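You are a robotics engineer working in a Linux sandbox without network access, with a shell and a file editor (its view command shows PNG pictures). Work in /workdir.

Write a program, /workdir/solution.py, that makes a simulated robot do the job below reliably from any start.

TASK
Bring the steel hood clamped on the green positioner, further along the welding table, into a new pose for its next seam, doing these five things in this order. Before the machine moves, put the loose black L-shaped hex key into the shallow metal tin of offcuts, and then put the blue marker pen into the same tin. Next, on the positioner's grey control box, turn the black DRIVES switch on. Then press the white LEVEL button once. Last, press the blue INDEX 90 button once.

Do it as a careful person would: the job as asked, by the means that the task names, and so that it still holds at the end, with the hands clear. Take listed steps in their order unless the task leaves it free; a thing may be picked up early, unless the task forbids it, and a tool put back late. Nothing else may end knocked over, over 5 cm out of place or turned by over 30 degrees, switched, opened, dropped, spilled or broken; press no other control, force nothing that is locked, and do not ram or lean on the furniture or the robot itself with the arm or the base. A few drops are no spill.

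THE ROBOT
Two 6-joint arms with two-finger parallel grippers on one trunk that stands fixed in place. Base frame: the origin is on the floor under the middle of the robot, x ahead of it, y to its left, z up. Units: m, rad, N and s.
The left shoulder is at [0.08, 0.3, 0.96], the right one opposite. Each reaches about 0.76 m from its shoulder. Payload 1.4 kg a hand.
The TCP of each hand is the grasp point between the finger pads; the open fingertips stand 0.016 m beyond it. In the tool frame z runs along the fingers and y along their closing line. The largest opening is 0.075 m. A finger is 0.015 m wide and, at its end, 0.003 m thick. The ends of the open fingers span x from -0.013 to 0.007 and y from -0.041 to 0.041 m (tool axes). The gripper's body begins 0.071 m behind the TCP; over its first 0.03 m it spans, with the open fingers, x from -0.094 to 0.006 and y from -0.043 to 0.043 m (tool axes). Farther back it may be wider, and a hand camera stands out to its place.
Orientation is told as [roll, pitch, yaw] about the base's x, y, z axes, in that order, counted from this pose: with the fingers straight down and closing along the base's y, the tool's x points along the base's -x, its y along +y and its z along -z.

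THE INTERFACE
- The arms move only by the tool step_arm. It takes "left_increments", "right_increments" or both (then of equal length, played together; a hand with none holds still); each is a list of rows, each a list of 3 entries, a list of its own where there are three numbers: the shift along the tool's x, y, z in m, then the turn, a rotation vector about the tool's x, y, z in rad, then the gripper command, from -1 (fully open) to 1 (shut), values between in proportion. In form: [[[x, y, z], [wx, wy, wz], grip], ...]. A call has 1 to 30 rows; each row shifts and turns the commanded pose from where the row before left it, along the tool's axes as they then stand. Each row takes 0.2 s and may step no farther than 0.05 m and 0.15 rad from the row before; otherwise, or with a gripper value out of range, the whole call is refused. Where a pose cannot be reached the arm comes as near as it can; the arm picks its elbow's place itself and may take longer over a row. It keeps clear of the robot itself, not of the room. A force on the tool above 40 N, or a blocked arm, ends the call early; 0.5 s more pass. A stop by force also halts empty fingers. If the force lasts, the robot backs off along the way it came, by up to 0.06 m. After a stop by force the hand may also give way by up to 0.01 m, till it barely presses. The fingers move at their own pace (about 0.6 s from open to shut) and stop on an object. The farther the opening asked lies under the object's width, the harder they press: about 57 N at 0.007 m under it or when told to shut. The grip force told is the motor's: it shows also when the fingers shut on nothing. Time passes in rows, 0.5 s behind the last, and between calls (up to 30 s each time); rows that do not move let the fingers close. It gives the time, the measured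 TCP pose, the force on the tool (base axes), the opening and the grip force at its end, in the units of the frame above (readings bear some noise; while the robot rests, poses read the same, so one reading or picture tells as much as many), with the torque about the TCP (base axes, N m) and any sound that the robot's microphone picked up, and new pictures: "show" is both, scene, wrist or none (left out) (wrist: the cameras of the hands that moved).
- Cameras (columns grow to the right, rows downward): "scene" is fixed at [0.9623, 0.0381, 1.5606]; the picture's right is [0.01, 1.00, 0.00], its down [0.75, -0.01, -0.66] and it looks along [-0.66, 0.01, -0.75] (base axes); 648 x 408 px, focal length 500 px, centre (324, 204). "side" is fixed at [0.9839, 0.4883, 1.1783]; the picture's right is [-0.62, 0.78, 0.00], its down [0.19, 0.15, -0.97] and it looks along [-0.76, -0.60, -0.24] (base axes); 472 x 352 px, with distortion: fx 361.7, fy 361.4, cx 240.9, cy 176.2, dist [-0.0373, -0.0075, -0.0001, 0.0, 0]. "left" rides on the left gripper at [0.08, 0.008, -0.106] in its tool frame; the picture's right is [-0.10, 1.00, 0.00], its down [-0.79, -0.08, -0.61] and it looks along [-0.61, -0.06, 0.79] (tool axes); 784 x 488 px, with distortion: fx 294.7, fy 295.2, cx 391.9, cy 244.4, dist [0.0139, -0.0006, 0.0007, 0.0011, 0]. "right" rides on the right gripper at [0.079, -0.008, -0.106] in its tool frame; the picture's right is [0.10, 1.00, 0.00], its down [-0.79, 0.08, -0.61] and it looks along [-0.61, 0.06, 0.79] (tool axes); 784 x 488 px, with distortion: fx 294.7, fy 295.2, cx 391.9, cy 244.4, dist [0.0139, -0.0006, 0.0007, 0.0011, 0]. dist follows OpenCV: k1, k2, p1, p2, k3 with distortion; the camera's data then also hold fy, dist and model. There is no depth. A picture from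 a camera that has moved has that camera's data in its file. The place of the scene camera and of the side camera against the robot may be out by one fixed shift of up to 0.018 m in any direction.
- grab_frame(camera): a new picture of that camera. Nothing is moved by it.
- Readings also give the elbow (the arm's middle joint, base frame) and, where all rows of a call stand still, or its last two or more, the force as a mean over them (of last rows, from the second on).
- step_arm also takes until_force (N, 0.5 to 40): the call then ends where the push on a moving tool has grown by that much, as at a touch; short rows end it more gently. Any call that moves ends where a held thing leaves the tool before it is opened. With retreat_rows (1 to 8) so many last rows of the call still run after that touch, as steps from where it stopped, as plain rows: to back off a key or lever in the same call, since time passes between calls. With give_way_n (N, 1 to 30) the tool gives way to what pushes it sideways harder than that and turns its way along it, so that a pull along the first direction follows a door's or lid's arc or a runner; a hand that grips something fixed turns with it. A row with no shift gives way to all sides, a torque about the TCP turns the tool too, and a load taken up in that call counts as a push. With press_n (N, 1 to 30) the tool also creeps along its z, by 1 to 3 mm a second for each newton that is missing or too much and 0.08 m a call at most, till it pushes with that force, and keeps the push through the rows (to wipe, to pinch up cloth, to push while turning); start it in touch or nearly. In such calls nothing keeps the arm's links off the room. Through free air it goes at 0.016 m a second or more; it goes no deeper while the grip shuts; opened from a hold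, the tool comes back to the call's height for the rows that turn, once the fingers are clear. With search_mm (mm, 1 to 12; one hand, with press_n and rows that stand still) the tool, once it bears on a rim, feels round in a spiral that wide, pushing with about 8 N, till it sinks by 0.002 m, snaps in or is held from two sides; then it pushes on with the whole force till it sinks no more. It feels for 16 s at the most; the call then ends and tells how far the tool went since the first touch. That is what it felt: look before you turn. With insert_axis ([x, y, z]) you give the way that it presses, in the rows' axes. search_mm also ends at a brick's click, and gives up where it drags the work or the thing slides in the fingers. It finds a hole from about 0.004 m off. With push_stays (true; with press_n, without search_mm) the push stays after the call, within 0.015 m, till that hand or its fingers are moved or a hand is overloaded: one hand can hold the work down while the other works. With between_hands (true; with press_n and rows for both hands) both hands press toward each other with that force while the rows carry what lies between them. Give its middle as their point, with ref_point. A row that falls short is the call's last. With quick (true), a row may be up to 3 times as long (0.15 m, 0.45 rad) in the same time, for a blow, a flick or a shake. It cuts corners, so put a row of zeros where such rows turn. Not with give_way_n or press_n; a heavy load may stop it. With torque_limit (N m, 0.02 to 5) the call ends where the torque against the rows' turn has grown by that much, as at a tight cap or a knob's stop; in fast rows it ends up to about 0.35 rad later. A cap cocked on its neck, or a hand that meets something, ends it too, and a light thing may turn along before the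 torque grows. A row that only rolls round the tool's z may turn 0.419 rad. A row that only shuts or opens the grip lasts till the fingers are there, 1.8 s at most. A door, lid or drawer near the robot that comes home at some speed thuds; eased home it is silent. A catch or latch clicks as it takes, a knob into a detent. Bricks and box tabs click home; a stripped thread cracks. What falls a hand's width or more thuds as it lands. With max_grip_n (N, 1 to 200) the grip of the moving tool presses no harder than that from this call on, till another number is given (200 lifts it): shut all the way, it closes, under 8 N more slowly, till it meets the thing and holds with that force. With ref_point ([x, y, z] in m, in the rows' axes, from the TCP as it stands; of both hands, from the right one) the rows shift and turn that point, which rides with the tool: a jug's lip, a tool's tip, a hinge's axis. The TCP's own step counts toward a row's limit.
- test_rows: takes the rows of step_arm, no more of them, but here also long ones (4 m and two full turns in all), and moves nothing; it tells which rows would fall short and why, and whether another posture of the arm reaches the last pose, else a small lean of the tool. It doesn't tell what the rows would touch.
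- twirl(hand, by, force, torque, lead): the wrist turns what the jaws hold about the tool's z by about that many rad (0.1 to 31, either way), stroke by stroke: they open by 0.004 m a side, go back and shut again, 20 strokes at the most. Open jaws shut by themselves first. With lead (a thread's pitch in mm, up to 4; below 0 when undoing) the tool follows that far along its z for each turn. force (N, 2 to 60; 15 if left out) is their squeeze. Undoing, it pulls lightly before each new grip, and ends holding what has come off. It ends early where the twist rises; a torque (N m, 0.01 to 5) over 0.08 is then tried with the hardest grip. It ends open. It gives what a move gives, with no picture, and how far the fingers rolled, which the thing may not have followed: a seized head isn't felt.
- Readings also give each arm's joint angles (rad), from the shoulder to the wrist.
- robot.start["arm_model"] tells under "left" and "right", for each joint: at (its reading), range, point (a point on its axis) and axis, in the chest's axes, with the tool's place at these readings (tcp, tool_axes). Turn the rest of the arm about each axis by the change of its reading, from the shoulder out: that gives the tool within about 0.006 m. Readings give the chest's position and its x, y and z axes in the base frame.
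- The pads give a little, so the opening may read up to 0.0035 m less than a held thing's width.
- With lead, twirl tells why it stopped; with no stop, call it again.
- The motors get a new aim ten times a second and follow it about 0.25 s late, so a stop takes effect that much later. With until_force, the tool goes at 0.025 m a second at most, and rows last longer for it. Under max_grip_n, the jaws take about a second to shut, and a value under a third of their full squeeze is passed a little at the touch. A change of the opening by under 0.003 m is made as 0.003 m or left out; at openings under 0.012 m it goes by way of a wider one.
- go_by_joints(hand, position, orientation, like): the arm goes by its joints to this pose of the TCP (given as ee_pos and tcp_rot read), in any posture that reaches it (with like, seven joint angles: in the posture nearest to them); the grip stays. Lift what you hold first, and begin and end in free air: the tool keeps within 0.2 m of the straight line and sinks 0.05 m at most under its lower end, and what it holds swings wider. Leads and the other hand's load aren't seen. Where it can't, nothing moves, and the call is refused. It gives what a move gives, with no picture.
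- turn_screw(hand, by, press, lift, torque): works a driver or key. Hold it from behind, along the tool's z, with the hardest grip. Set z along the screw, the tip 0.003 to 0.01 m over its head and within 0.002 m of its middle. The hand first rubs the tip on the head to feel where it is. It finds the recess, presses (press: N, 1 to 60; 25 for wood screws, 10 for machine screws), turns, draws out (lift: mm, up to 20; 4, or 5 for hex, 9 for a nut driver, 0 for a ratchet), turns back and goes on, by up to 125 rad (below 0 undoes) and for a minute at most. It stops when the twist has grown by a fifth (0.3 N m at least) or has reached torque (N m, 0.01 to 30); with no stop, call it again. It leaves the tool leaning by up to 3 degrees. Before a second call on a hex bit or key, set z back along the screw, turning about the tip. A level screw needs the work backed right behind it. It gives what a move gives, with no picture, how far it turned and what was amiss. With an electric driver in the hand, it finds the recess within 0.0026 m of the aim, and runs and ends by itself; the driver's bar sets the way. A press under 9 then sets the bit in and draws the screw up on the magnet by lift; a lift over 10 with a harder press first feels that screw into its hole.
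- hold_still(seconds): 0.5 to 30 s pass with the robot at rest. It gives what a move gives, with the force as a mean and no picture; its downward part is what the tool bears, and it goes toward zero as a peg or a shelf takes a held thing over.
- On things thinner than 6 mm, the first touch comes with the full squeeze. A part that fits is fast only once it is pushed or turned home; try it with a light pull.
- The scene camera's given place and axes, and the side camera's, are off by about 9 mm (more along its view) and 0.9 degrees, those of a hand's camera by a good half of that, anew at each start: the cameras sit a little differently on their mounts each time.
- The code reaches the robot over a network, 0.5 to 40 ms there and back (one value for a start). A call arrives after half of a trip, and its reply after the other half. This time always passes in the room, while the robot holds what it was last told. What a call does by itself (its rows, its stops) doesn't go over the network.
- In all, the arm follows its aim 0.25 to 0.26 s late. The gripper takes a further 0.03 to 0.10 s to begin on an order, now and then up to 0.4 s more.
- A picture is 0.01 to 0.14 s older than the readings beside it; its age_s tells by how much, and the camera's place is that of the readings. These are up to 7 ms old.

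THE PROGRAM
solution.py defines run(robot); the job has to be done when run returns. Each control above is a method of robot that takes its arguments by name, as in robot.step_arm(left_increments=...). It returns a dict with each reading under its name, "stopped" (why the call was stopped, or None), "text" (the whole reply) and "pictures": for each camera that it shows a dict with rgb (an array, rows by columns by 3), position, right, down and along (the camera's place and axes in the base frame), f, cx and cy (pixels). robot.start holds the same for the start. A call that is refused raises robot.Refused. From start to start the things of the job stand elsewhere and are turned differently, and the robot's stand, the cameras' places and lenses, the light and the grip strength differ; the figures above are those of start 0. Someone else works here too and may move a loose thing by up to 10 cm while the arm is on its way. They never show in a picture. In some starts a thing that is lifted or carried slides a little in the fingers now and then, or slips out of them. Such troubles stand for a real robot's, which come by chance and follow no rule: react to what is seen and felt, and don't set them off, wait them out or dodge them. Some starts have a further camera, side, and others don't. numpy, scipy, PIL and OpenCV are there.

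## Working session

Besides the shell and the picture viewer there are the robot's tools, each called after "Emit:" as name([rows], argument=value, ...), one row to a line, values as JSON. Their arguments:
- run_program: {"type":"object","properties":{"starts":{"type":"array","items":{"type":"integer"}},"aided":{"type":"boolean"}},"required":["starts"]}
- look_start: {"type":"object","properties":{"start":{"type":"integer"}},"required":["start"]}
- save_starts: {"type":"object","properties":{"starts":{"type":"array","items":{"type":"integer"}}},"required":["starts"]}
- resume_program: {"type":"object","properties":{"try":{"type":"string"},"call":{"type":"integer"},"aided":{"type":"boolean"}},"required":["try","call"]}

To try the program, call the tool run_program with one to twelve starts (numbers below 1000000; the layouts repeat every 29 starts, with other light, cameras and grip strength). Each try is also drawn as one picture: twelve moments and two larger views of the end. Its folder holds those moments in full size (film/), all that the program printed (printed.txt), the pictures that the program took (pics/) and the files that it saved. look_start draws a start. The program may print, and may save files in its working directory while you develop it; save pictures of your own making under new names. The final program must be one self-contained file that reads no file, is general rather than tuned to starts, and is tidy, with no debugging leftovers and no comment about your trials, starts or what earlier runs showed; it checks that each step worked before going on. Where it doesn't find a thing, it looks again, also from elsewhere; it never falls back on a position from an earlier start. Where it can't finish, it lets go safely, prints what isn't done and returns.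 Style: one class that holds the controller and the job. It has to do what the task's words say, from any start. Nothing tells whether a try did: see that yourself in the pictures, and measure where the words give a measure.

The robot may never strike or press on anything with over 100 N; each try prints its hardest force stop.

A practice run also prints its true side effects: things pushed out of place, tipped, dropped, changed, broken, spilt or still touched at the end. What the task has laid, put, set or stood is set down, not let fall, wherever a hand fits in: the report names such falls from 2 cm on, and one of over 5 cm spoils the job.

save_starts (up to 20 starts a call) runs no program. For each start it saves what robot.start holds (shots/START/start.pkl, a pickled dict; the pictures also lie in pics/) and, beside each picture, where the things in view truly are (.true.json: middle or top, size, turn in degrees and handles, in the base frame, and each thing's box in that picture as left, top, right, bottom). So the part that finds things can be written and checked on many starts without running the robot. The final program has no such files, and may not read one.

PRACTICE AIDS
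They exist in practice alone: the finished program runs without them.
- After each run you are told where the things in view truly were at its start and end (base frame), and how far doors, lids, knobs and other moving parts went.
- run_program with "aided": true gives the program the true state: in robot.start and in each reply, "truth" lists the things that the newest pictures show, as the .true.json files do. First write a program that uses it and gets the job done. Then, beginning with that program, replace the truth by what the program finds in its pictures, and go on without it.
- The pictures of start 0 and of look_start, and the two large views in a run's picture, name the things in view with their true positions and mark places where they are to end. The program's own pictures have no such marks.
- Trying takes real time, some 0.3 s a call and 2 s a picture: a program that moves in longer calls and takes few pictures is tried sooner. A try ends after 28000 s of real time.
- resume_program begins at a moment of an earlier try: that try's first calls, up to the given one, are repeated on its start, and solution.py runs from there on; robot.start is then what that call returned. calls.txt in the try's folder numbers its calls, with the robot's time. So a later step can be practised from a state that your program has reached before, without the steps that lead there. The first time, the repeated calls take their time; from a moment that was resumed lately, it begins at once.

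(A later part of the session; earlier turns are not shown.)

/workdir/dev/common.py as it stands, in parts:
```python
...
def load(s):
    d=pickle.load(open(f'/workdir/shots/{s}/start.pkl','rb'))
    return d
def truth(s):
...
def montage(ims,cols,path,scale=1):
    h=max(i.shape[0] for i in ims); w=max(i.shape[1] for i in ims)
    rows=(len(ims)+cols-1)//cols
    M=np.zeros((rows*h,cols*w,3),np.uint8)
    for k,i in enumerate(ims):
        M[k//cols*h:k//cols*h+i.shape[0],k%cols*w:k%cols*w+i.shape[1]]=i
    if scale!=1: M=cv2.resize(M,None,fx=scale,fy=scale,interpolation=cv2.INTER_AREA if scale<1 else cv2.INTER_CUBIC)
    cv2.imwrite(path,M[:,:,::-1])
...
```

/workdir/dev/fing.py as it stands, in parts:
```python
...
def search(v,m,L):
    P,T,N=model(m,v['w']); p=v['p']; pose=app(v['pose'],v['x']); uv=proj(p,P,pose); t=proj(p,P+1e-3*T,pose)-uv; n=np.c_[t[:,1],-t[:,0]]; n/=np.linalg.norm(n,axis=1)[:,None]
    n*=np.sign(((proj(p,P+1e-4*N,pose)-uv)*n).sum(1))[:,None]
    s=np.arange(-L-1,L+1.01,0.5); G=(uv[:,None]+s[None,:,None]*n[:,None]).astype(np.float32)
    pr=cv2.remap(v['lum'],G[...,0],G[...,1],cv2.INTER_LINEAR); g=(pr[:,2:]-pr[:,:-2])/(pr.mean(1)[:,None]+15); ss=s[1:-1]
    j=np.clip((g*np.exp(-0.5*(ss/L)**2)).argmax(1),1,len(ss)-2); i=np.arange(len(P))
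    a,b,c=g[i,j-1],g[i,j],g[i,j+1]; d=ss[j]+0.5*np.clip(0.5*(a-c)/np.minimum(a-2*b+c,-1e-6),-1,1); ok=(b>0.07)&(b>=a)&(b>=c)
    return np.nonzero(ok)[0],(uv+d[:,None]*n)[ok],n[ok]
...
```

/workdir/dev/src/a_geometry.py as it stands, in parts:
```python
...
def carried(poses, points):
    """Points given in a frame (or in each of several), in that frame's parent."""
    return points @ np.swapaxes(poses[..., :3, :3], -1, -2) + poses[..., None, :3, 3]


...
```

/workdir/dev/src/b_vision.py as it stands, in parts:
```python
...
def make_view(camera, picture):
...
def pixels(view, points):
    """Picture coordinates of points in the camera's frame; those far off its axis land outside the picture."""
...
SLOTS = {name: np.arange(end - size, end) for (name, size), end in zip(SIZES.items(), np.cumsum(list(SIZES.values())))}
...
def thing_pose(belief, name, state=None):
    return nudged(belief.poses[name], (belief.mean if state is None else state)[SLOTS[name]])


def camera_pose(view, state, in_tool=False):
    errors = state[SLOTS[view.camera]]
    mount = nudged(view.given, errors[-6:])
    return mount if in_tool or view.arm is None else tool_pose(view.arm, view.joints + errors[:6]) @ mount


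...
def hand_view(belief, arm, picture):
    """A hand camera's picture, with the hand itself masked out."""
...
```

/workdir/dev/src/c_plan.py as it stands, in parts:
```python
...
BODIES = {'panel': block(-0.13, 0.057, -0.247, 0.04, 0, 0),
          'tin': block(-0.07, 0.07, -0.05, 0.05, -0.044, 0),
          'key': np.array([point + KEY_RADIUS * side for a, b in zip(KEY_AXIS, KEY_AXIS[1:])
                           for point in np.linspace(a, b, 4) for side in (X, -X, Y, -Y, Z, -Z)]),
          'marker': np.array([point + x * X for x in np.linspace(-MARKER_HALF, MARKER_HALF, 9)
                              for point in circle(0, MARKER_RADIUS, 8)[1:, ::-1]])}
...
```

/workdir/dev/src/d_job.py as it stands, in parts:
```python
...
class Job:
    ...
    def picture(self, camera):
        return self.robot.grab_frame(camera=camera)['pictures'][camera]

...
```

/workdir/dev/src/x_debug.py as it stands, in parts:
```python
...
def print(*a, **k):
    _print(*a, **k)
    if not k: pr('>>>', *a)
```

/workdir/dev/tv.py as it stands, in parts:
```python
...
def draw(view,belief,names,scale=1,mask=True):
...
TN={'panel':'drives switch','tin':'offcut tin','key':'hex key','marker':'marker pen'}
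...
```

View /workdir/runs/013_start0/film.png

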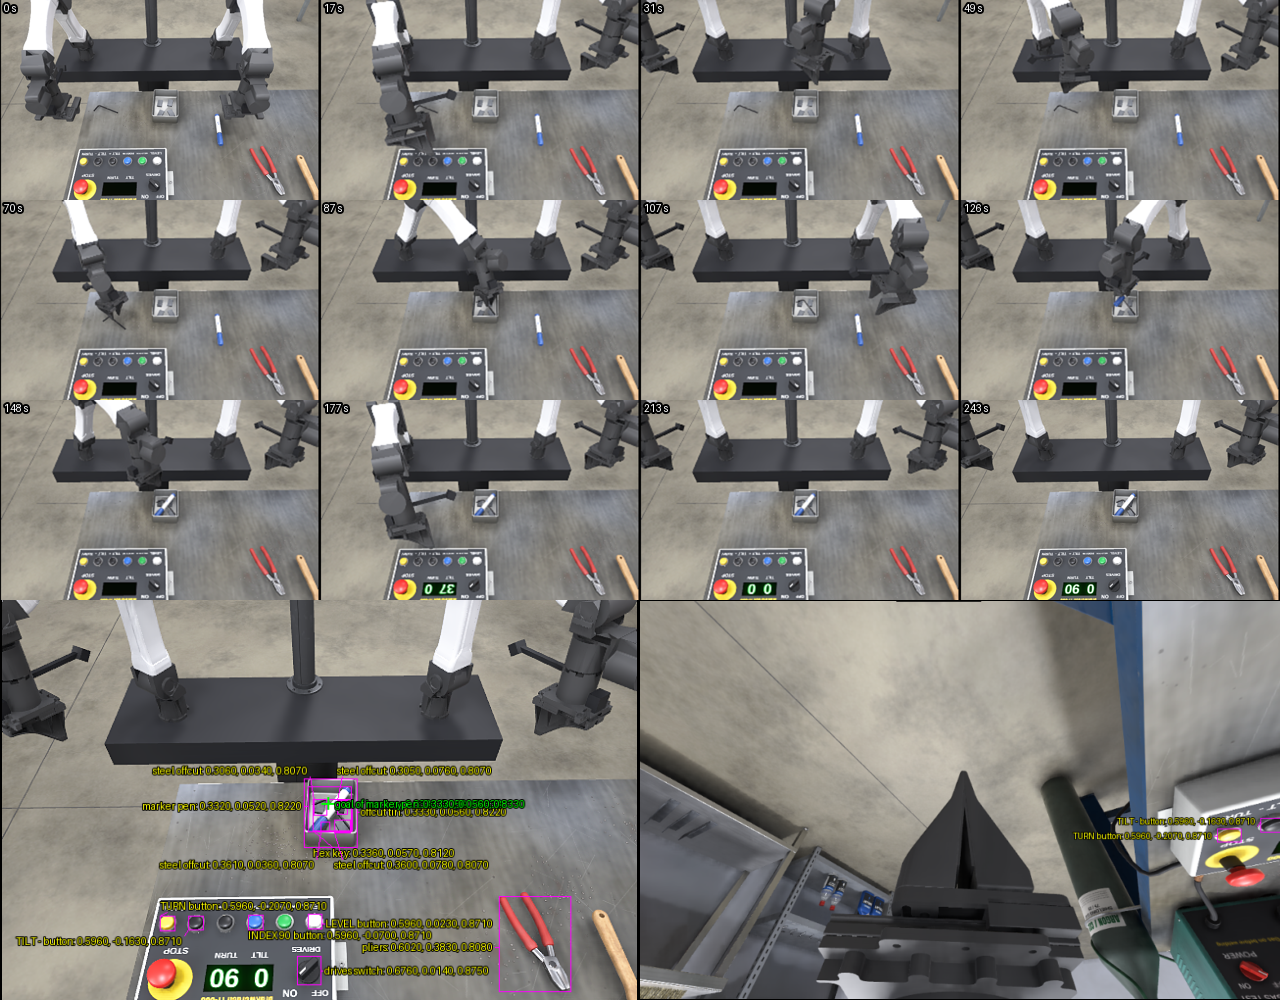

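Emit:
run_program(starts=[5,17,6,9], aided=true)

```text
start 5: the program ran to its end; ended at 324 s after 187 calls; force stops 0; side effects: none; picture: runs/014_start5/film.png
truly, at the start (base frame, m): hex key middle [0.538, 0.02, 0.802], turned -39.0 degrees; offcut tin middle [0.348, 0.183, 0.822], turned -4.0 degrees; marker pen middle [0.408, 0.293, 0.809], turned 165.0 degrees; drives switch middle [0.726, 0.114, 0.875], turned to 0.0 degrees (shut 0.0, open 90.0); LEVEL button middle [0.646, 0.123, 0.871], slid to -0.0 (shut 0.0, open 0.004); INDEX 90 button middle [0.646, 0.03, 0.871], slid to -0.0 (shut 0.0, open 0.004); steel offcut middle [0.375, 0.205, 0.807], turned 20.0 degrees; steel offcut middle [0.32, 0.203, 0.807], turned -13.0 degrees; steel offcut middle [0.376, 0.163, 0.807], turned -23.0 degrees; steel offcut middle [0.321, 0.161, 0.807], turned -11.0 degrees; pliers middle [0.652, 0.483, 0.808], turned 12.0 degrees; TURN button middle [0.646, -0.107, 0.871], slid to -0.0 (shut 0.0, open 0.004); WELD POS button middle [0.646, 0.077, 0.871], slid to -0.0 (shut 0.0, open 0.004); TILT - button middle [0.646, -0.063, 0.871], slid to -0.0 (shut 0.0, open 0.004); TILT + button middle [0.646, -0.016, 0.871], slid to -0.0 (shut 0.0, open 0.004); red emergency stop button middle [0.737, -0.092, 0.893], slid to 0.0 (shut 0.0, open 0.008)
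truly, at the end (base frame, m): hex key middle [0.353, 0.185, 0.809], turned -19.0 degrees; offcut tin middle [0.348, 0.183, 0.822], turned -4.0 degrees; marker pen middle [0.355, 0.189, 0.821], turned 145.0 degrees; drives switch middle [0.726, 0.114, 0.875], turned to 90.0 degrees (shut 0.0, open 90.0); LEVEL button middle [0.646, 0.123, 0.871], slid to -0.0 (shut 0.0, open 0.004); INDEX 90 button middle [0.646, 0.03, 0.871], slid to -0.0 (shut 0.0, open 0.004); steel offcut middle [0.32, 0.203, 0.807], turned -13.0 degrees; steel offcut middle [0.375, 0.205, 0.807], turned 20.0 degrees; steel offcut middle [0.321, 0.161, 0.807], turned -11.0 degrees; pliers middle [0.652, 0.483, 0.808], turned 12.0 degrees
truly, parts that move: drives switch turns from 0 (shut) to 90 (open) degrees: 0 at the start, 0 to 90 on the way, 90 at the end; LEVEL button slides from 0 (shut) to 4 (open) mm: -0 at the start, -0 to 4 on the way, -0 at the end; INDEX 90 button slides from 0 (shut) to 4 (open) mm: -0 at the start, -0 to 3.9 on the way, -0 at the end; TURN button slides from 0 (shut) to 4 (open) mm: -0 at the start, -0 to -0 on the way, -0 at the end; WELD POS button slides from 0 (shut) to 4 (open) mm: -0 at the start, -0 to -0 on the way, -0 at the end; TILT - button slides from 0 (shut) to 4 (open) mm: -0 at the start, -0 to -0 on the way, -0 at the end; TILT + button slides from 0 (shut) to 4 (open) mm: -0 at the start, -0 to -0 on the way, -0 at the end; red emergency stop button slides from 0 (shut) to 8 (open) mm: 0 at the start, 0 to 0 on the way, 0 at the end
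All five steps are done.

start 17: the program ran to its end; ended at 244 s after 157 calls; force stops 0; side effects: none; picture: runs/014_start17/film.png
truly, at the start (base frame, m): hex key middle [0.422, -0.116, 0.802], turned 25.0 degrees; offcut tin middle [0.405, 0.049, 0.822], turned -122.0 degrees; marker pen middle [0.538, 0.193, 0.809], turned 99.0 degrees; drives switch middle [0.726, 0.014, 0.875], turned to 0.0 degrees (shut 0.0, open 90.0); LEVEL button middle [0.646, 0.023, 0.871], slid to -0.0 (shut 0.0, open 0.004); INDEX 90 button middle [0.646, -0.07, 0.871], slid to -0.0 (shut 0.0, open 0.004); steel offcut middle [0.399, 0.083, 0.807], turned -129.0 degrees; steel offcut middle [0.436, 0.064, 0.807], turned -131.0 degrees; TURN button middle [0.646, -0.207, 0.871], slid to -0.0 (shut 0.0, open 0.004); pliers middle [0.652, 0.383, 0.808], turned 12.0 degrees; steel offcut middle [0.374, 0.034, 0.807], turned -141.0 degrees; TILT - button middle [0.646, -0.163, 0.871], slid to -0.0 (shut 0.0, open 0.004); steel offcut middle [0.411, 0.015, 0.807], turned -98.0 degrees; TILT + button middle [0.646, -0.116, 0.871], slid to -0.0 (shut 0.0, open 0.004); red emergency stop button middle [0.737, -0.192, 0.893], slid to 0.0 (shut 0.0, open 0.008); WELD POS button middle [0.646, -0.023, 0.871], slid to -0.0 (shut 0.0, open 0.004)
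truly, at the end (base frame, m): hex key middle [0.405, 0.051, 0.812], turned 43.0 degrees; offcut tin middle [0.405, 0.049, 0.822], turned -122.0 degrees; marker pen middle [0.407, 0.048, 0.823], turned 89.0 degrees; drives switch middle [0.726, 0.014, 0.875], turned to 89.5 degrees (shut 0.0, open 90.0); LEVEL button middle [0.646, 0.023, 0.871], slid to -0.0 (shut 0.0, open 0.004); INDEX 90 button middle [0.646, -0.07, 0.871], slid to -0.0 (shut 0.0, open 0.004); pliers middle [0.652, 0.383, 0.808], turned 12.0 degrees; steel offcut middle [0.399, 0.083, 0.807], turned -129.0 degrees; steel offcut middle [0.436, 0.064, 0.807], turned -131.0 degrees; steel offcut middle [0.374, 0.034, 0.807], turned -141.0 degrees
truly, parts that move: drives switch turns from 0 (shut) to 90 (open) degrees: 0 at the start, 0 to 90 on the way, 89.5 at the end; LEVEL button slides from 0 (shut) to 4 (open) mm: -0 at the start, -0 to 3.9 on the way, -0 at the end; INDEX 90 button slides from 0 (shut) to 4 (open) mm: -0 at the start, -0 to 4 on the way, -0 at the end; TURN button slides from 0 (shut) to 4 (open) mm: -0 at the start, -0 to -0 on the way, -0 at the end; TILT - button slides from 0 (shut) to 4 (open) mm: -0 at the start, -0 to -0 on the way, -0 at the end; TILT + button slides from 0 (shut) to 4 (open) mm: -0 at the start, -0 to -0 on the way, -0 at the end; red emergency stop button slides from 0 (shut) to 8 (open) mm: 0 at the start, 0 to 0 on the way, 0 at the end; WELD POS button slides from 0 (shut) to 4 (open) mm: -0 at the start, -0 to -0 on the way, -0 at the end
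All five steps are done.

start 6: the program ran to its end; ended at 297 s after 190 calls; force stops 0; side effects: none; picture: runs/014_start6/film.png
truly, at the start (base frame, m): hex key middle [0.552, -0.236, 0.802], turned -82.0 degrees; offcut tin middle [0.515, -0.045, 0.822], turned 42.0 degrees; marker pen middle [0.476, 0.276, 0.809], turned -132.0 degrees; drives switch middle [0.726, -0.086, 0.875], turned to 0.0 degrees (shut 0.0, open 90.0); LEVEL button middle [0.646, -0.077, 0.871], slid to -0.0 (shut 0.0, open 0.004); INDEX 90 button middle [0.646, -0.17, 0.871], slid to -0.0 (shut 0.0, open 0.004); TURN button middle [0.646, -0.307, 0.871], slid to -0.0 (shut 0.0, open 0.004); TILT - button middle [0.646, -0.262, 0.871], slid to -0.0 (shut 0.0, open 0.004); steel offcut middle [0.512, -0.079, 0.807], turned 35.0 degrees; TILT + button middle [0.646, -0.216, 0.871], slid to -0.0 (shut 0.0, open 0.004); pliers middle [0.652, 0.283, 0.808], turned 12.0 degrees; steel offcut middle [0.481, -0.051, 0.807], turned 33.0 degrees; WELD POS button middle [0.646, -0.123, 0.871], slid to -0.0 (shut 0.0, open 0.004); steel offcut middle [0.549, -0.039, 0.807], turned 23.0 degrees; steel offcut middle [0.518, -0.011, 0.807], turned 66.0 degrees; red emergency stop button middle [0.737, -0.292, 0.893], slid to 0.0 (shut 0.0, open 0.008)
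truly, at the end (base frame, m): hex key middle [0.527, -0.038, 0.81], turned 17.0 degrees; offcut tin middle [0.515, -0.044, 0.822], turned 43.0 degrees; marker pen middle [0.517, -0.042, 0.82], turned -162.0 degrees; drives switch middle [0.726, -0.086, 0.875], turned to 89.9 degrees (shut 0.0, open 90.0); LEVEL button middle [0.646, -0.077, 0.871], slid to -0.0 (shut 0.0, open 0.004); INDEX 90 button middle [0.646, -0.17, 0.871], slid to -0.0 (shut 0.0, open 0.004); TURN button middle [0.646, -0.307, 0.871], slid to -0.0 (shut 0.0, open 0.004); TILT - button middle [0.646, -0.262, 0.871], slid to -0.0 (shut 0.0, open 0.004); TILT + button middle [0.646, -0.216, 0.871], slid to -0.0 (shut 0.0, open 0.004)
truly, parts that move: drives switch turns from 0 (shut) to 90 (open) degrees: 0 at the start, 0 to 89.9 on the way, 89.9 at the end; LEVEL button slides from 0 (shut) to 4 (open) mm: -0 at the start, -0 to 4 on the way, -0 at the end; INDEX 90 button slides from 0 (shut) to 4 (open) mm: -0 at the start, -0 to 4 on the way, -0 at the end; TURN button slides from 0 (shut) to 4 (open) mm: -0 at the start, -0 to -0 on the way, -0 at the end; TILT - button slides from 0 (shut) to 4 (open) mm: -0 at the start, -0 to -0 on the way, -0 at the end; TILT + button slides from 0 (shut) to 4 (open) mm: -0 at the start, -0 to -0 on the way, -0 at the end; WELD POS button slides from 0 (shut) to 4 (open) mm: -0 at the start, -0 to -0 on the way, -0 at the end; red emergency stop button slides from 0 (shut) to 8 (open) mm: 0 at the start, 0 to 0 on the way, 0 at the end
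All five steps are done.

start 9: the program ran to its end; ended at 307 s after 187 calls; force stops 0; side effects: none; picture: runs/014_start9/film.png
truly, at the start (base frame, m): hex key middle [0.455, -0.179, 0.802], turned -134.0 degrees; offcut tin middle [0.372, 0.02, 0.822], turned 25.0 degrees; marker pen middle [0.282, 0.209, 0.809], turned -76.0 degrees; drives switch middle [0.626, -0.086, 0.875], turned to 0.0 degrees (shut 0.0, open 90.0); LEVEL button middle [0.546, -0.077, 0.871], slid to -0.0 (shut 0.0, open 0.004); INDEX 90 button middle [0.546, -0.17, 0.871], slid to -0.0 (shut 0.0, open 0.004); TURN button middle [0.546, -0.307, 0.871], slid to -0.0 (shut 0.0, open 0.004); TILT - button middle [0.546, -0.262, 0.871], slid to -0.0 (shut 0.0, open 0.004); TILT + button middle [0.546, -0.216, 0.871], slid to -0.0 (shut 0.0, open 0.004); pliers middle [0.552, 0.283, 0.808], turned 12.0 degrees; WELD POS button middle [0.546, -0.123, 0.871], slid to -0.0 (shut 0.0, open 0.004); red emergency stop button middle [0.637, -0.292, 0.893], slid to 0.0 (shut 0.0, open 0.008); steel offcut middle [0.385, 0.052, 0.807], turned 49.0 degrees; steel offcut middle [0.338, 0.025, 0.807], turned 15.0 degrees; steel offcut middle [0.406, 0.015, 0.807], turned 5.0 degrees; steel offcut middle [0.359, -0.012, 0.807], turned 18.0 degrees
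truly, at the end (base frame, m): hex key middle [0.382, 0.015, 0.812], turned -124.0 degrees; offcut tin middle [0.373, 0.019, 0.822], turned 25.0 degrees; marker pen middle [0.375, 0.015, 0.821], turned -130.0 degrees; drives switch middle [0.626, -0.086, 0.875], turned to 89.9 degrees (shut 0.0, open 90.0); LEVEL button middle [0.546, -0.077, 0.871], slid to -0.0 (shut 0.0, open 0.004); INDEX 90 button middle [0.546, -0.17, 0.871], slid to -0.0 (shut 0.0, open 0.004); TURN button middle [0.546, -0.307, 0.871], slid to -0.0 (shut 0.0, open 0.004); TILT - button middle [0.546, -0.262, 0.871], slid to -0.0 (shut 0.0, open 0.004); TILT + button middle [0.546, -0.216, 0.871], slid to -0.0 (shut 0.0, open 0.004); pliers middle [0.552, 0.283, 0.808], turned 12.0 degrees; copper gas nozzle middle [0.568, 0.607, 0.817], turned -135.0 degrees; red emergency stop button middle [0.637, -0.292, 0.893], slid to 0.0 (shut 0.0, open 0.008); WELD POS button middle [0.546, -0.123, 0.871], slid to -0.0 (shut 0.0, open 0.004); steel offcut middle [0.385, 0.051, 0.807], turned 50.0 degrees
truly, parts that move: drives switch turns from 0 (shut) to 90 (open) degrees: 0 at the start, 0 to 89.9 on the way, 89.9 at the end; LEVEL button slides from 0 (shut) to 4 (open) mm: -0 at the start, -0 to 4 on the way, -0 at the end; INDEX 90 button slides from 0 (shut) to 4 (open) mm: -0 at the start, -0 to 4 on the way, -0 at the end; TURN button slides from 0 (shut) to 4 (open) mm: -0 at the start, -0 to -0 on the way, -0 at the end; TILT - button slides from 0 (shut) to 4 (open) mm: -0 at the start, -0 to -0 on the way, -0 at the end; TILT + button slides from 0 (shut) to 4 (open) mm: -0 at the start, -0 to -0 on the way, -0 at the end; WELD POS button slides from 0 (shut) to 4 (open) mm: -0 at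 the start, -0 to -0 on the way, -0 at the end; red emergency stop button slides from 0 (shut) to 8 (open) mm: 0 at the start, 0 to 0 on the way, 0 at the end
Setback: the tin has moved.
All five steps are done.
```

```bash
cd /workdir; cat > dev/brief.py <<'E'
import sys,re,glob
for d in sys.argv[1:]:
  for f in sorted(glob.glob(f'/workdir/runs/{d}*/trace.txt')):
    out=[]; last=None
    for l in open(f):
        l=l.rstrip()
        m=re.match(r'\s+(ok|NO) L(\d+) (\S+) n(\d+) seen (\S+) match (\S+) strain (\S+)',l)
        if m:
            ok,L,name,n,seen,match,strain=m.groups()
            if ok=='NO' and L==last and name in('tin','panel'): continue
            if ok=='ok': last=L
            if ok=='NO' or float(match)<0.68 or float(strain)>3.5 or int(n)>15: out.append(f'{ok}L{L}:{name},n{n},s{seen},m{match},{strain}')
        elif 'heard' in l or 'stop' in l.lower(): out.append(l.strip()[:120])
        elif l.startswith('>>>'): out.append(l)
        elif 'touch' in l: out.append(re.sub(r'\s+',' ',l.strip()))
        elif ' pick ' in l: out.append(re.sub(r'\[.*?\] ','',re.sub(r'\s+',' ',l),1))
        elif re.search('switch_on|put_back',l): out.append(l.split()[0]+' '+l.split()[1])
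        elif re.match(r'\s+move x([5-9])',l): out.append(re.sub(r'\s+',' ',l.strip()))
        elif 'alike' in l and 0.6<float(l.split()[1])<0.985: out.append(l.strip())
    print(f.split('/')[3],' | '.join(out)); print()
E
python dev/brief.py 014; grep -h -A3 "find \['key'\]" runs/014_start5/trace.txt | cut -c1-150; grep -B3 -A3 "tin has moved" runs/014_start9/trace.txt | cut -c1-150
```

```text
014_start17 50.2 pick right key [ 0. 15. 0.] | touch [-0.2 0.3 -0.3] [-1.2, -1.8, 10.7] | NOL11:key(held),n15,s0.18,m1.00,0.3 | NOL12:key(held),n15,s0.18,m1.00,0.3 | NOL13:key(held),n15,s0.18,m0.84,0.1 | 97.3 pick left marker [180. 20. 0.] | touch [ 0.5 -0.2 -2. ] [0.1, 0.5, 3.4] | okL22:marker,n26,s1.00,m0.58,0.7 | 137.6 switch_on | t 164.4 ['heard: click'] | 166.7 switch_on | t 199.7 ['heard: click'] | move x5 [-0.4 -0.9 -1.7] elbow 0.67 | t 230.9 ['heard: click'] | >>> All five steps are done.

014_start5 NOL8:key,n51,s1.00,m0.52,3.0 | NOL9:key,n40,s1.00,m0.26,0.9 | NOL11:key,n33,s1.00,m0.31,1.0 | NOL12:key,n33,s1.00,m0.38,1.6 | NOL13:key,n25,s1.00,m0.24,0.4 | okL14:key,n55,s0.45,m0.67,0.5 | NOL15:key,n26,s1.00,m0.43,1.8 | NOL17:key,n20,s1.00,m0.14,0.4 | NOL18:key,n20,s1.00,m0.13,0.3 | NOL20:key,n20,s1.00,m0.31,0.6 | NOL21:key,n20,s1.00,m0.14,0.2 | NOL22:key,n20,s1.00,m0.14,0.5 | NOL23:key,n22,s1.00,m0.28,0.7 | NOL24:key,n20,s1.00,m0.09,0.5 | NOL25:key,n20,s0.60,m0.53,0.3 | NOL26:key,n26,s1.00,m0.21,0.2 | NOL27:key,n26,s0.70,m0.42,0.3 | okL28:key,n26,s1.00,m0.70,0.3 | 172.1 pick left key [ 0. 20. 0.] | touch [ 1.3 -1.7 -0.7] [-0.7, 0.2, 3.6] | 218.0 pick left marker [180. 10. 0.] | touch [-0.6 -0.5 -1.5] [-5.1, 0.3, 4.7] | okL42:marker,n26,s1.00,m0.72,0.7 | 243.6 switch_on | t 265.3 ['heard: click'] | 279.7 switch_on | t 298.3 ['heard: click'] | t 312.3 ['heard: click'] | >>>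 All five steps are done.

014_start6 NOL8:key,n11,s1.00,m0.36,0.5 | NOL9:key,n25,s0.60,m0.43,0.8 | 83.0 pick right key [ 0. 15. 0.] | okL12:key,n26,s0.84,m0.72,0.5 | okL13:key,n26,s0.75,m0.73,0.8 | touch [ 1.3 0.1 -0.3] [1.1, -0.5, 7.3] | move x6 [-0.4 -1.1 0.6] elbow 0.89 | okL19:marker,n54,s1.00,m0.65,0.3 | 140.7 pick left marker [180. 30. 0.] | okL20:marker,n20,s0.88,m0.67,2.7 | okL21:marker,n20,s1.00,m0.65,2.0 | touch [ 2.5 -0.3 -0.2] [-0.4, -0.2, 9.6] | okL23:tin,n16,s0.87,m0.87,1.0 | okL25:marker,n21,s1.00,m0.74,0.6 | 197.6 pick right marker [180. 35. 20.] | touch [7.1 3.3 0.6] [-2.2, -1.3, 4.2] | okL29:tin,n16,s0.44,m1.00,0.4 | 228.4 switch_on | t 251.4 ['heard: click'] | 253.7 switch_on | t 271.4 ['heard: click'] | okL47:tin,n15,s0.53,m0.64,0.3 | t 285.0 ['heard: click'] | okL52:tin,n15,s0.53,m0.65,0.6 | >>> All five steps are done.

014_start9 NOL8:key,n25,s1.00,m0.27,0.9 | 64.3 pick right key [180. 30. 0.] | okL12:key,n26,s1.00,m0.77,0.4 | touch [ 0.6 -0.6 -0.6] [-3.1, 0.5, 14.5] | okL15:tin,n20,s0.92,m0.69,0.7 | okL18:marker,n55,s1.00,m0.65,1.4 | okL18:tin,n3,s0.80,m0.81,4.0 | 112.2 pick left marker [ 0. 10. 0.] | touch [-0.1 0.1 -1.4] [0.2, -0.6, 5.5] | okL23:tin,n18,s0.52,m0.74,0.4 | >>> Setback: the tin has moved. | okL24:marker(held),n15,s0.67,m0.59,0.1 | okL24:tin,n16,s0.73,m1.00,0.6 | NOL27:marker,n26,s1.00,m0.51,2.4 | NOL29:marker,n26,s1.00,m0.50,2.4 | okL30:marker,n26,s1.00,m0.58,2.4 | okL31:marker,n26,s0.94,m0.71,2.7 | 199.6 pick left marker [180. 0. 0.] | okL32:marker,n21,s1.00,m0.83,0.3 | touch [ 0.1 -0.3 -0.3] [3.4, -2.2, 9.5] | okL37:marker,n26,s1.00,m0.70,0.9 | 236.6 switch_on | t 261.8 ['heard: click'] | 264.0 switch_on | t 280.9 ['heard: click'] | okL50:tin,n15,s0.46,m0.59,0.8 | okL53:tin,n15,s0.44,m0.61,0.2 | t 295.8 ['heard: click'] | okL58:tin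,n15,s0.41,m0.66,0.5 | >>> All five steps are done.

32.3 find ['key']
   NO L8 key n51 seen 1.00 match 0.52 strain 3.0 [0. 0. 0.] [0. 0. 0.] ([0.538, 0.02, 0.802], -39.0) 7.2s
   NO L9 key n40 seen 1.00 match 0.26 strain 0.9 [0. 0. 0.] [0. 0. 0.] ([0.538, 0.02, 0.802], -39.0) 7.4s
   NO L11 key n33 seen 1.00 match 0.31 strain 1.0 [0. 0. 0.] [0. 0. 0.] ([0.538, 0.02, 0.802], -39.0) 7.0s
--
203.1 find ['key']
   ok L34 key n1 seen 1.00 match 0.95 strain 1.7 [347.7 183.7 814. ] [-15.   5. -23.] ([0.354, 0.184, 0.807], -20.0) 0.0s
   ok L34 panel n1 seen 0.60 match 0.86 strain 2.5 [723.8 106.6 862. ] [-0.  0. -1.] ([0.726, 0.114, 0.875], None) 0.0s
   ok L34 tin n1 seen 1.00 match 1.00 strain 0.6 [344.5 179.4 844.5] [ -0.   0. 176.] ([0.348, 0.183, 0.822], -4.0) 0.0s
   move x1 [-0.7  0.5 -1.3] elbow 1.08
   ok L23 marker(held) n1 seen 0.67 match 0.76 strain 0.2 [ 2.5 -0.   6.6] [-172.  -10.  180.] ([0.368, 0.018, 0.869], -124.0) 0.0s
   ok L23 tin n18 seen 0.52 match 0.74 strain 0.4 [418.2  31.  844.5] [-0.  0. 24.] ([0.372, 0.02, 0.822], 25.0) 0.6s
>>> Setback: the tin has moved.
137.8 put_away ['marker']
137.8 find ['tin', 'left']
   ok L24 marker(held) n15 seen 0.67 match 0.59 strain 0.1 [2.4 0.1 6.6] [-171.  -10.  180.] ([0.371, 0.039, 0.965], -134.0) 0.2s/workdir/dev/brief.py:16: DeprecationWarning: 'count' is passed as positional argument
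  elif ' pick ' in l: out.append(re.sub(r'\[.*?\] ','',re.sub(r'\s+',' ',l),1))
```

```bash
cd /workdir/dev; sed -i "s/,re.sub(r'\\\\s+',' ',l),1))/,re.sub(r'\\\\s+',' ',l),count=1))/" brief.py; cat >> tv.py <<'E'
def getlook(run,n):
    L=pickle.load(open(f'/workdir/runs/{run}/look{n:03d}.pkl','rb')); L=Record(**L)
    L.view=hand_view(L.belief,L.arm,L.picture) if L.arm else make_view(L.camera,L.picture)
    L.T={t['name']:t for t in L.truth or []}; return L
def crop(L,point,size,scale,im=None):
    u=pixels(L.view,carried(inv(camera_pose(L.view,L.belief.mean)),np.array([point],float)))[0]
    if im is None: im=cv2.resize(L.picture['rgb'],None,fx=scale,fy=scale,interpolation=cv2.INTER_CUBIC)
    return cv2.getRectSubPix(im,(int(size[0]*scale),int(size[1]*scale)),tuple(((u+.5)*scale).tolist()))
E
cat > t13.py <<'E'
from tv import *
ims=[]
for run,n in [('014_start5',7),('014_start5',8),('014_start5',14),('014_start5',28),('014_start6',7),('014_start6',12)]:
    L=getlook(run,n); im=L.picture['rgb'].copy(); cv2.putText(im,f'{run} {n}',(5,20),0,.7,(255,255,0),2); ims.append(im)
montage(ims,2,'z.png',.85)
E
python t13.py
```

```text
(no output)
```

View /workdir/dev/z.png

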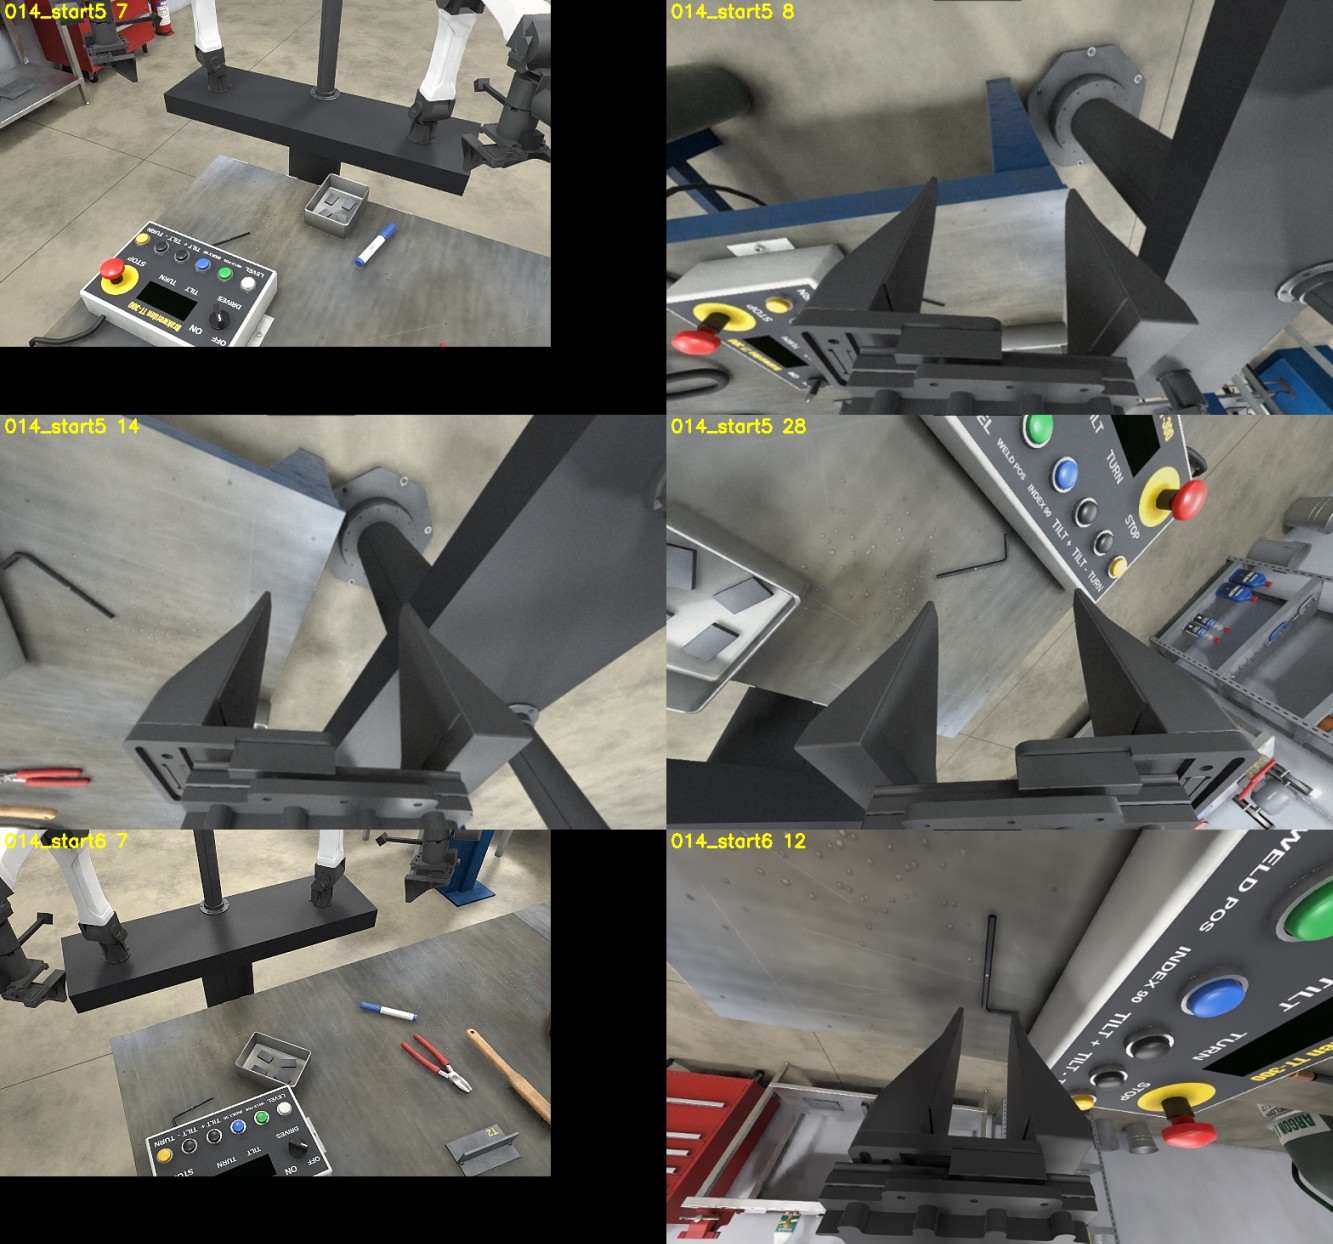

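```bash
cd /workdir/dev; cat > t13.py <<'E'
from tv import *
print({n:set(str(truth(s)[n].get('size')) for s in range(29)) for n in ('hex key','marker pen','offcut tin')})
ims=[]
for run,n,name in [('014_start5',28,'key'),('014_start6',12,'key'),('014_start5',14,'key'),('013_start0',12,'key'),('013_start0',19,'marker'),('014_start6',20,'marker'),('014_start9',27,'marker'),('014_start17',22,'marker'),('014_start6',25,'marker')]:
    L=getlook(run,n); B=getlook(run,n+1).belief
    P=thing_pose(B,name); L.belief=B
    u=pixels(L.view,carried(inv(camera_pose(L.view,B.mean))@P,BODIES[name])); S=min(4,400/np.ptp(u,axis=0).max()/1.2)
    S=max(1,int(S))
    im=draw(L.view,B,[name],S,mask=False)
    c=cv2.getRectSubPix(im,(440,400),tuple((((u.max(0)+u.min(0))/2+.5)*S).tolist())); cv2.putText(c,f'{run} {n}',(5,20),0,.6,(255,255,0),2); ims.append(c)
    print(run,n,P[:3,3],L.T.get(TN[name],{}).get('centre'),L.T.get(TN[name],{}).get('size'))
montage(ims,3,'z.png')
E
python t13.py
```

```text
{'hex key': {'[0.095, 0.036, 0.005]'}, 'marker pen': {'[0.135, 0.02, 0.018]'}, 'offcut tin': {'[0.14, 0.1, 0.045]'}}
014_start5 28 [0.5334 0.0164 0.8025] [0.538, 0.02, 0.802] [0.095, 0.036, 0.005]
014_start6 12 [ 0.5477 -0.2344  0.8026] [0.552, -0.236, 0.802] [0.095, 0.036, 0.005]
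014_start5 14 [0.3159 0.2206 0.8137] [0.538, 0.02, 0.802] [0.095, 0.036, 0.005]
013_start0 12 [ 0.4105 -0.1416  0.8023] [0.408, -0.143, 0.802] [0.095, 0.036, 0.005]
013_start0 19 [0.4379 0.255  0.8092] [0.439, 0.252, 0.809] [0.135, 0.02, 0.018]
014_start6 20 [0.4868 0.2776 0.809 ] [0.476, 0.276, 0.809] [0.135, 0.02, 0.018]
014_start9 27 [0.3809 0.0152 0.827 ] [0.37, 0.019, 0.822] [0.135, 0.02, 0.018]
014_start17 22 [0.4065 0.0514 0.8275] [0.407, 0.048, 0.823] [0.135, 0.02, 0.018]
014_start6 25 [ 0.511  -0.0335  0.825 ] [0.516, -0.038, 0.821] [0.135, 0.02, 0.018]
```

View /workdir/dev/z.png

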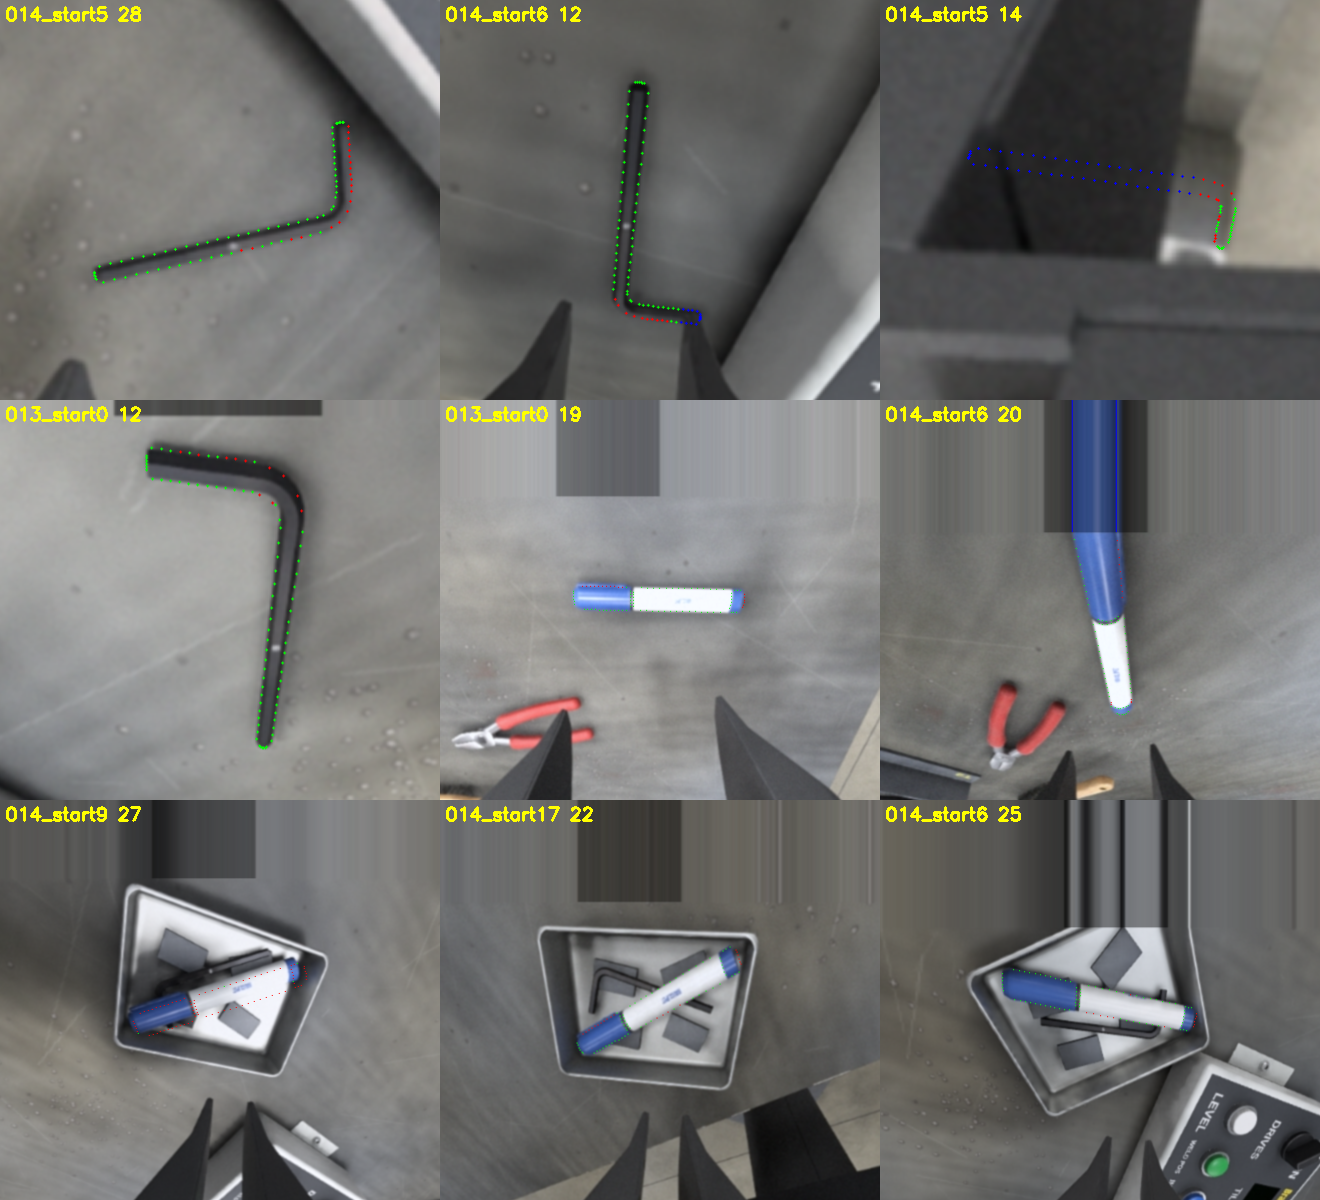

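```bash
cd /workdir/dev; cat > t13.py <<'E'
from tv import *
ims=[]
for run,n,name in [('014_start9',23,'tin'),('014_start9',15,'tin'),('014_start6',23,'tin'),('014_start6',29,'tin')]:
    L=getlook(run,n); B=L.belief
    im=draw(L.view,B,[name]+list(B.held-{'fingers'}),2,mask=True); cv2.putText(im,f'{run} {n}',(5,40),0,1.2,(255,255,0),2); ims.append(im[:800,300:1300])
    print(thing_pose(B,name)[:3,3],L.T[TN[name]]['centre'],np.sqrt(np.diag(B.spread))[SLOTS[name]],np.sqrt(np.diag(B.spread))[SLOTS[L.camera]][:6])
montage(ims,2,'z.png',.66)
E
python t13.py; sed -n '/find/p;/ tin /p' ../runs/014_start9/trace.txt | cut -c1-140 | head -24
```

```text
[0.3797 0.0138 0.8449] [0.372, 0.02, 0.822] [0.0029 0.0033 0.0004 0.0026 0.0025 0.0103] [0.0091 0.0086 0.0132 0.0072 0.0069 0.0116]
[0.3681 0.0275 0.845 ] [0.372, 0.02, 0.822] [0.0073 0.0068 0.0004 0.0028 0.0027 0.0224] [0.0213 0.0113 0.0152 0.0081 0.0061 0.0086]
[ 0.5096 -0.0412  0.8445] [0.515, -0.045, 0.822] [0.005  0.0079 0.0004 0.0025 0.0025 0.0194] [0.0273 0.0157 0.0229 0.0168 0.0126 0.0178]
[ 0.5312 -0.0505  0.8446] [0.515, -0.044, 0.822] [0.0087 0.0114 0.0005 0.003  0.0028 0.0282] [0.0165 0.0111 0.018  0.0101 0.0066 0.0108]
2.3 find ['panel']
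16.0 find ['tin']
   ok L6 tin n1 seen 0.98 match 1.00 strain 1.3 [366.4  26.3 844.6] [ 0. -0. 25.] ([0.372, 0.02, 0.822], 25.0) 0.3s
29.5 find ['key']
   NO L10 tin n15 seen 0.00 match 0.00 strain 0.0 [368.5  27.8 844.9] [ 0. -0. 25.] ([0.372, 0.02, 0.822], 25.0) 0.0s
   ok L14 tin n1 seen 0.73 match 0.86 strain 1.4 [368.1  27.5 845. ] [ 0. -0. 25.] ([0.372, 0.02, 0.822], 25.0) 0.0s
   ok L15 tin n20 seen 0.92 match 0.69 strain 0.7 [367.2  28.2 845. ] [ 0. -0. 25.] ([0.372, 0.02, 0.822], 25.0) 0.7s
94.1 find ['key']
   ok L16 tin n1 seen 0.94 match 1.00 strain 1.5 [367.9  27.  845. ] [ 0. -0. 25.] ([0.372, 0.02, 0.822], 25.0) 0.0s
97.9 find ['marker']
   ok L18 tin n3 seen 0.80 match 0.81 strain 4.0 [379.3  14.5 844.9] [ 0. -0. 24.] ([0.372, 0.02, 0.822], 25.0) 0.1s
   ok L22 tin n1 seen 0.82 match 0.96 strain 1.2 [379.7  13.8 844.9] [ 0. -0. 24.] ([0.372, 0.02, 0.822], 25.0) 0.0s
   ok L23 tin n18 seen 0.52 match 0.74 strain 0.4 [418.2  31.  844.5] [-0.  0. 24.] ([0.372, 0.02, 0.822], 25.0) 0.6s
>>> Setback: the tin has moved.
137.8 find ['tin', 'left']
   ok L24 tin n16 seen 0.73 match 1.00 strain 0.6 [381.5  15.6 844.4] [-0. -0. 24.] ([0.372, 0.02, 0.822], 25.0) 0.6s
   ok L25 tin n1 seen 0.80 match 0.95 strain 1.0 [379.9  15.3 844.3] [ 0.  0. 23.] ([0.372, 0.02, 0.822], 25.0) 0.0s
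   ok L26 tin n1 seen 0.77 match 0.76 strain 0.3 [380.   15.2 844.3] [-0.  0. 23.] ([0.372, 0.02, 0.822], 25.0) 0.0s
150.2 find ['marker']
   ok L30 tin n1 seen 0.98 match 1.00 strain 0.7 [379.1  14.4 844.3] [ 0.  0. 23.] ([0.372, 0.02, 0.822], 25.0) 0.0s
183.8 find ['marker', 'left']
   ok L31 tin n1 seen 0.91 match 1.00 strain 2.2 [379.9  14.3 844.2] [ 0.  0. 23.] ([0.372, 0.02, 0.822], 25.0) 0.0s
   ok L35 tin n1 seen 0.79 match 1.00 strain 1.1 [379.2  14.  844.2] [ 0.  0. 24.] ([0.373, 0.019, 0.822], 25.0) 0.0s
   ok L36 tin n1 seen 0.73 match 0.95 strain 0.7 [379.1  13.4 844.2] [ 0.  0. 24.] ([0.373, 0.019, 0.822], 25.0) 0.0s
```

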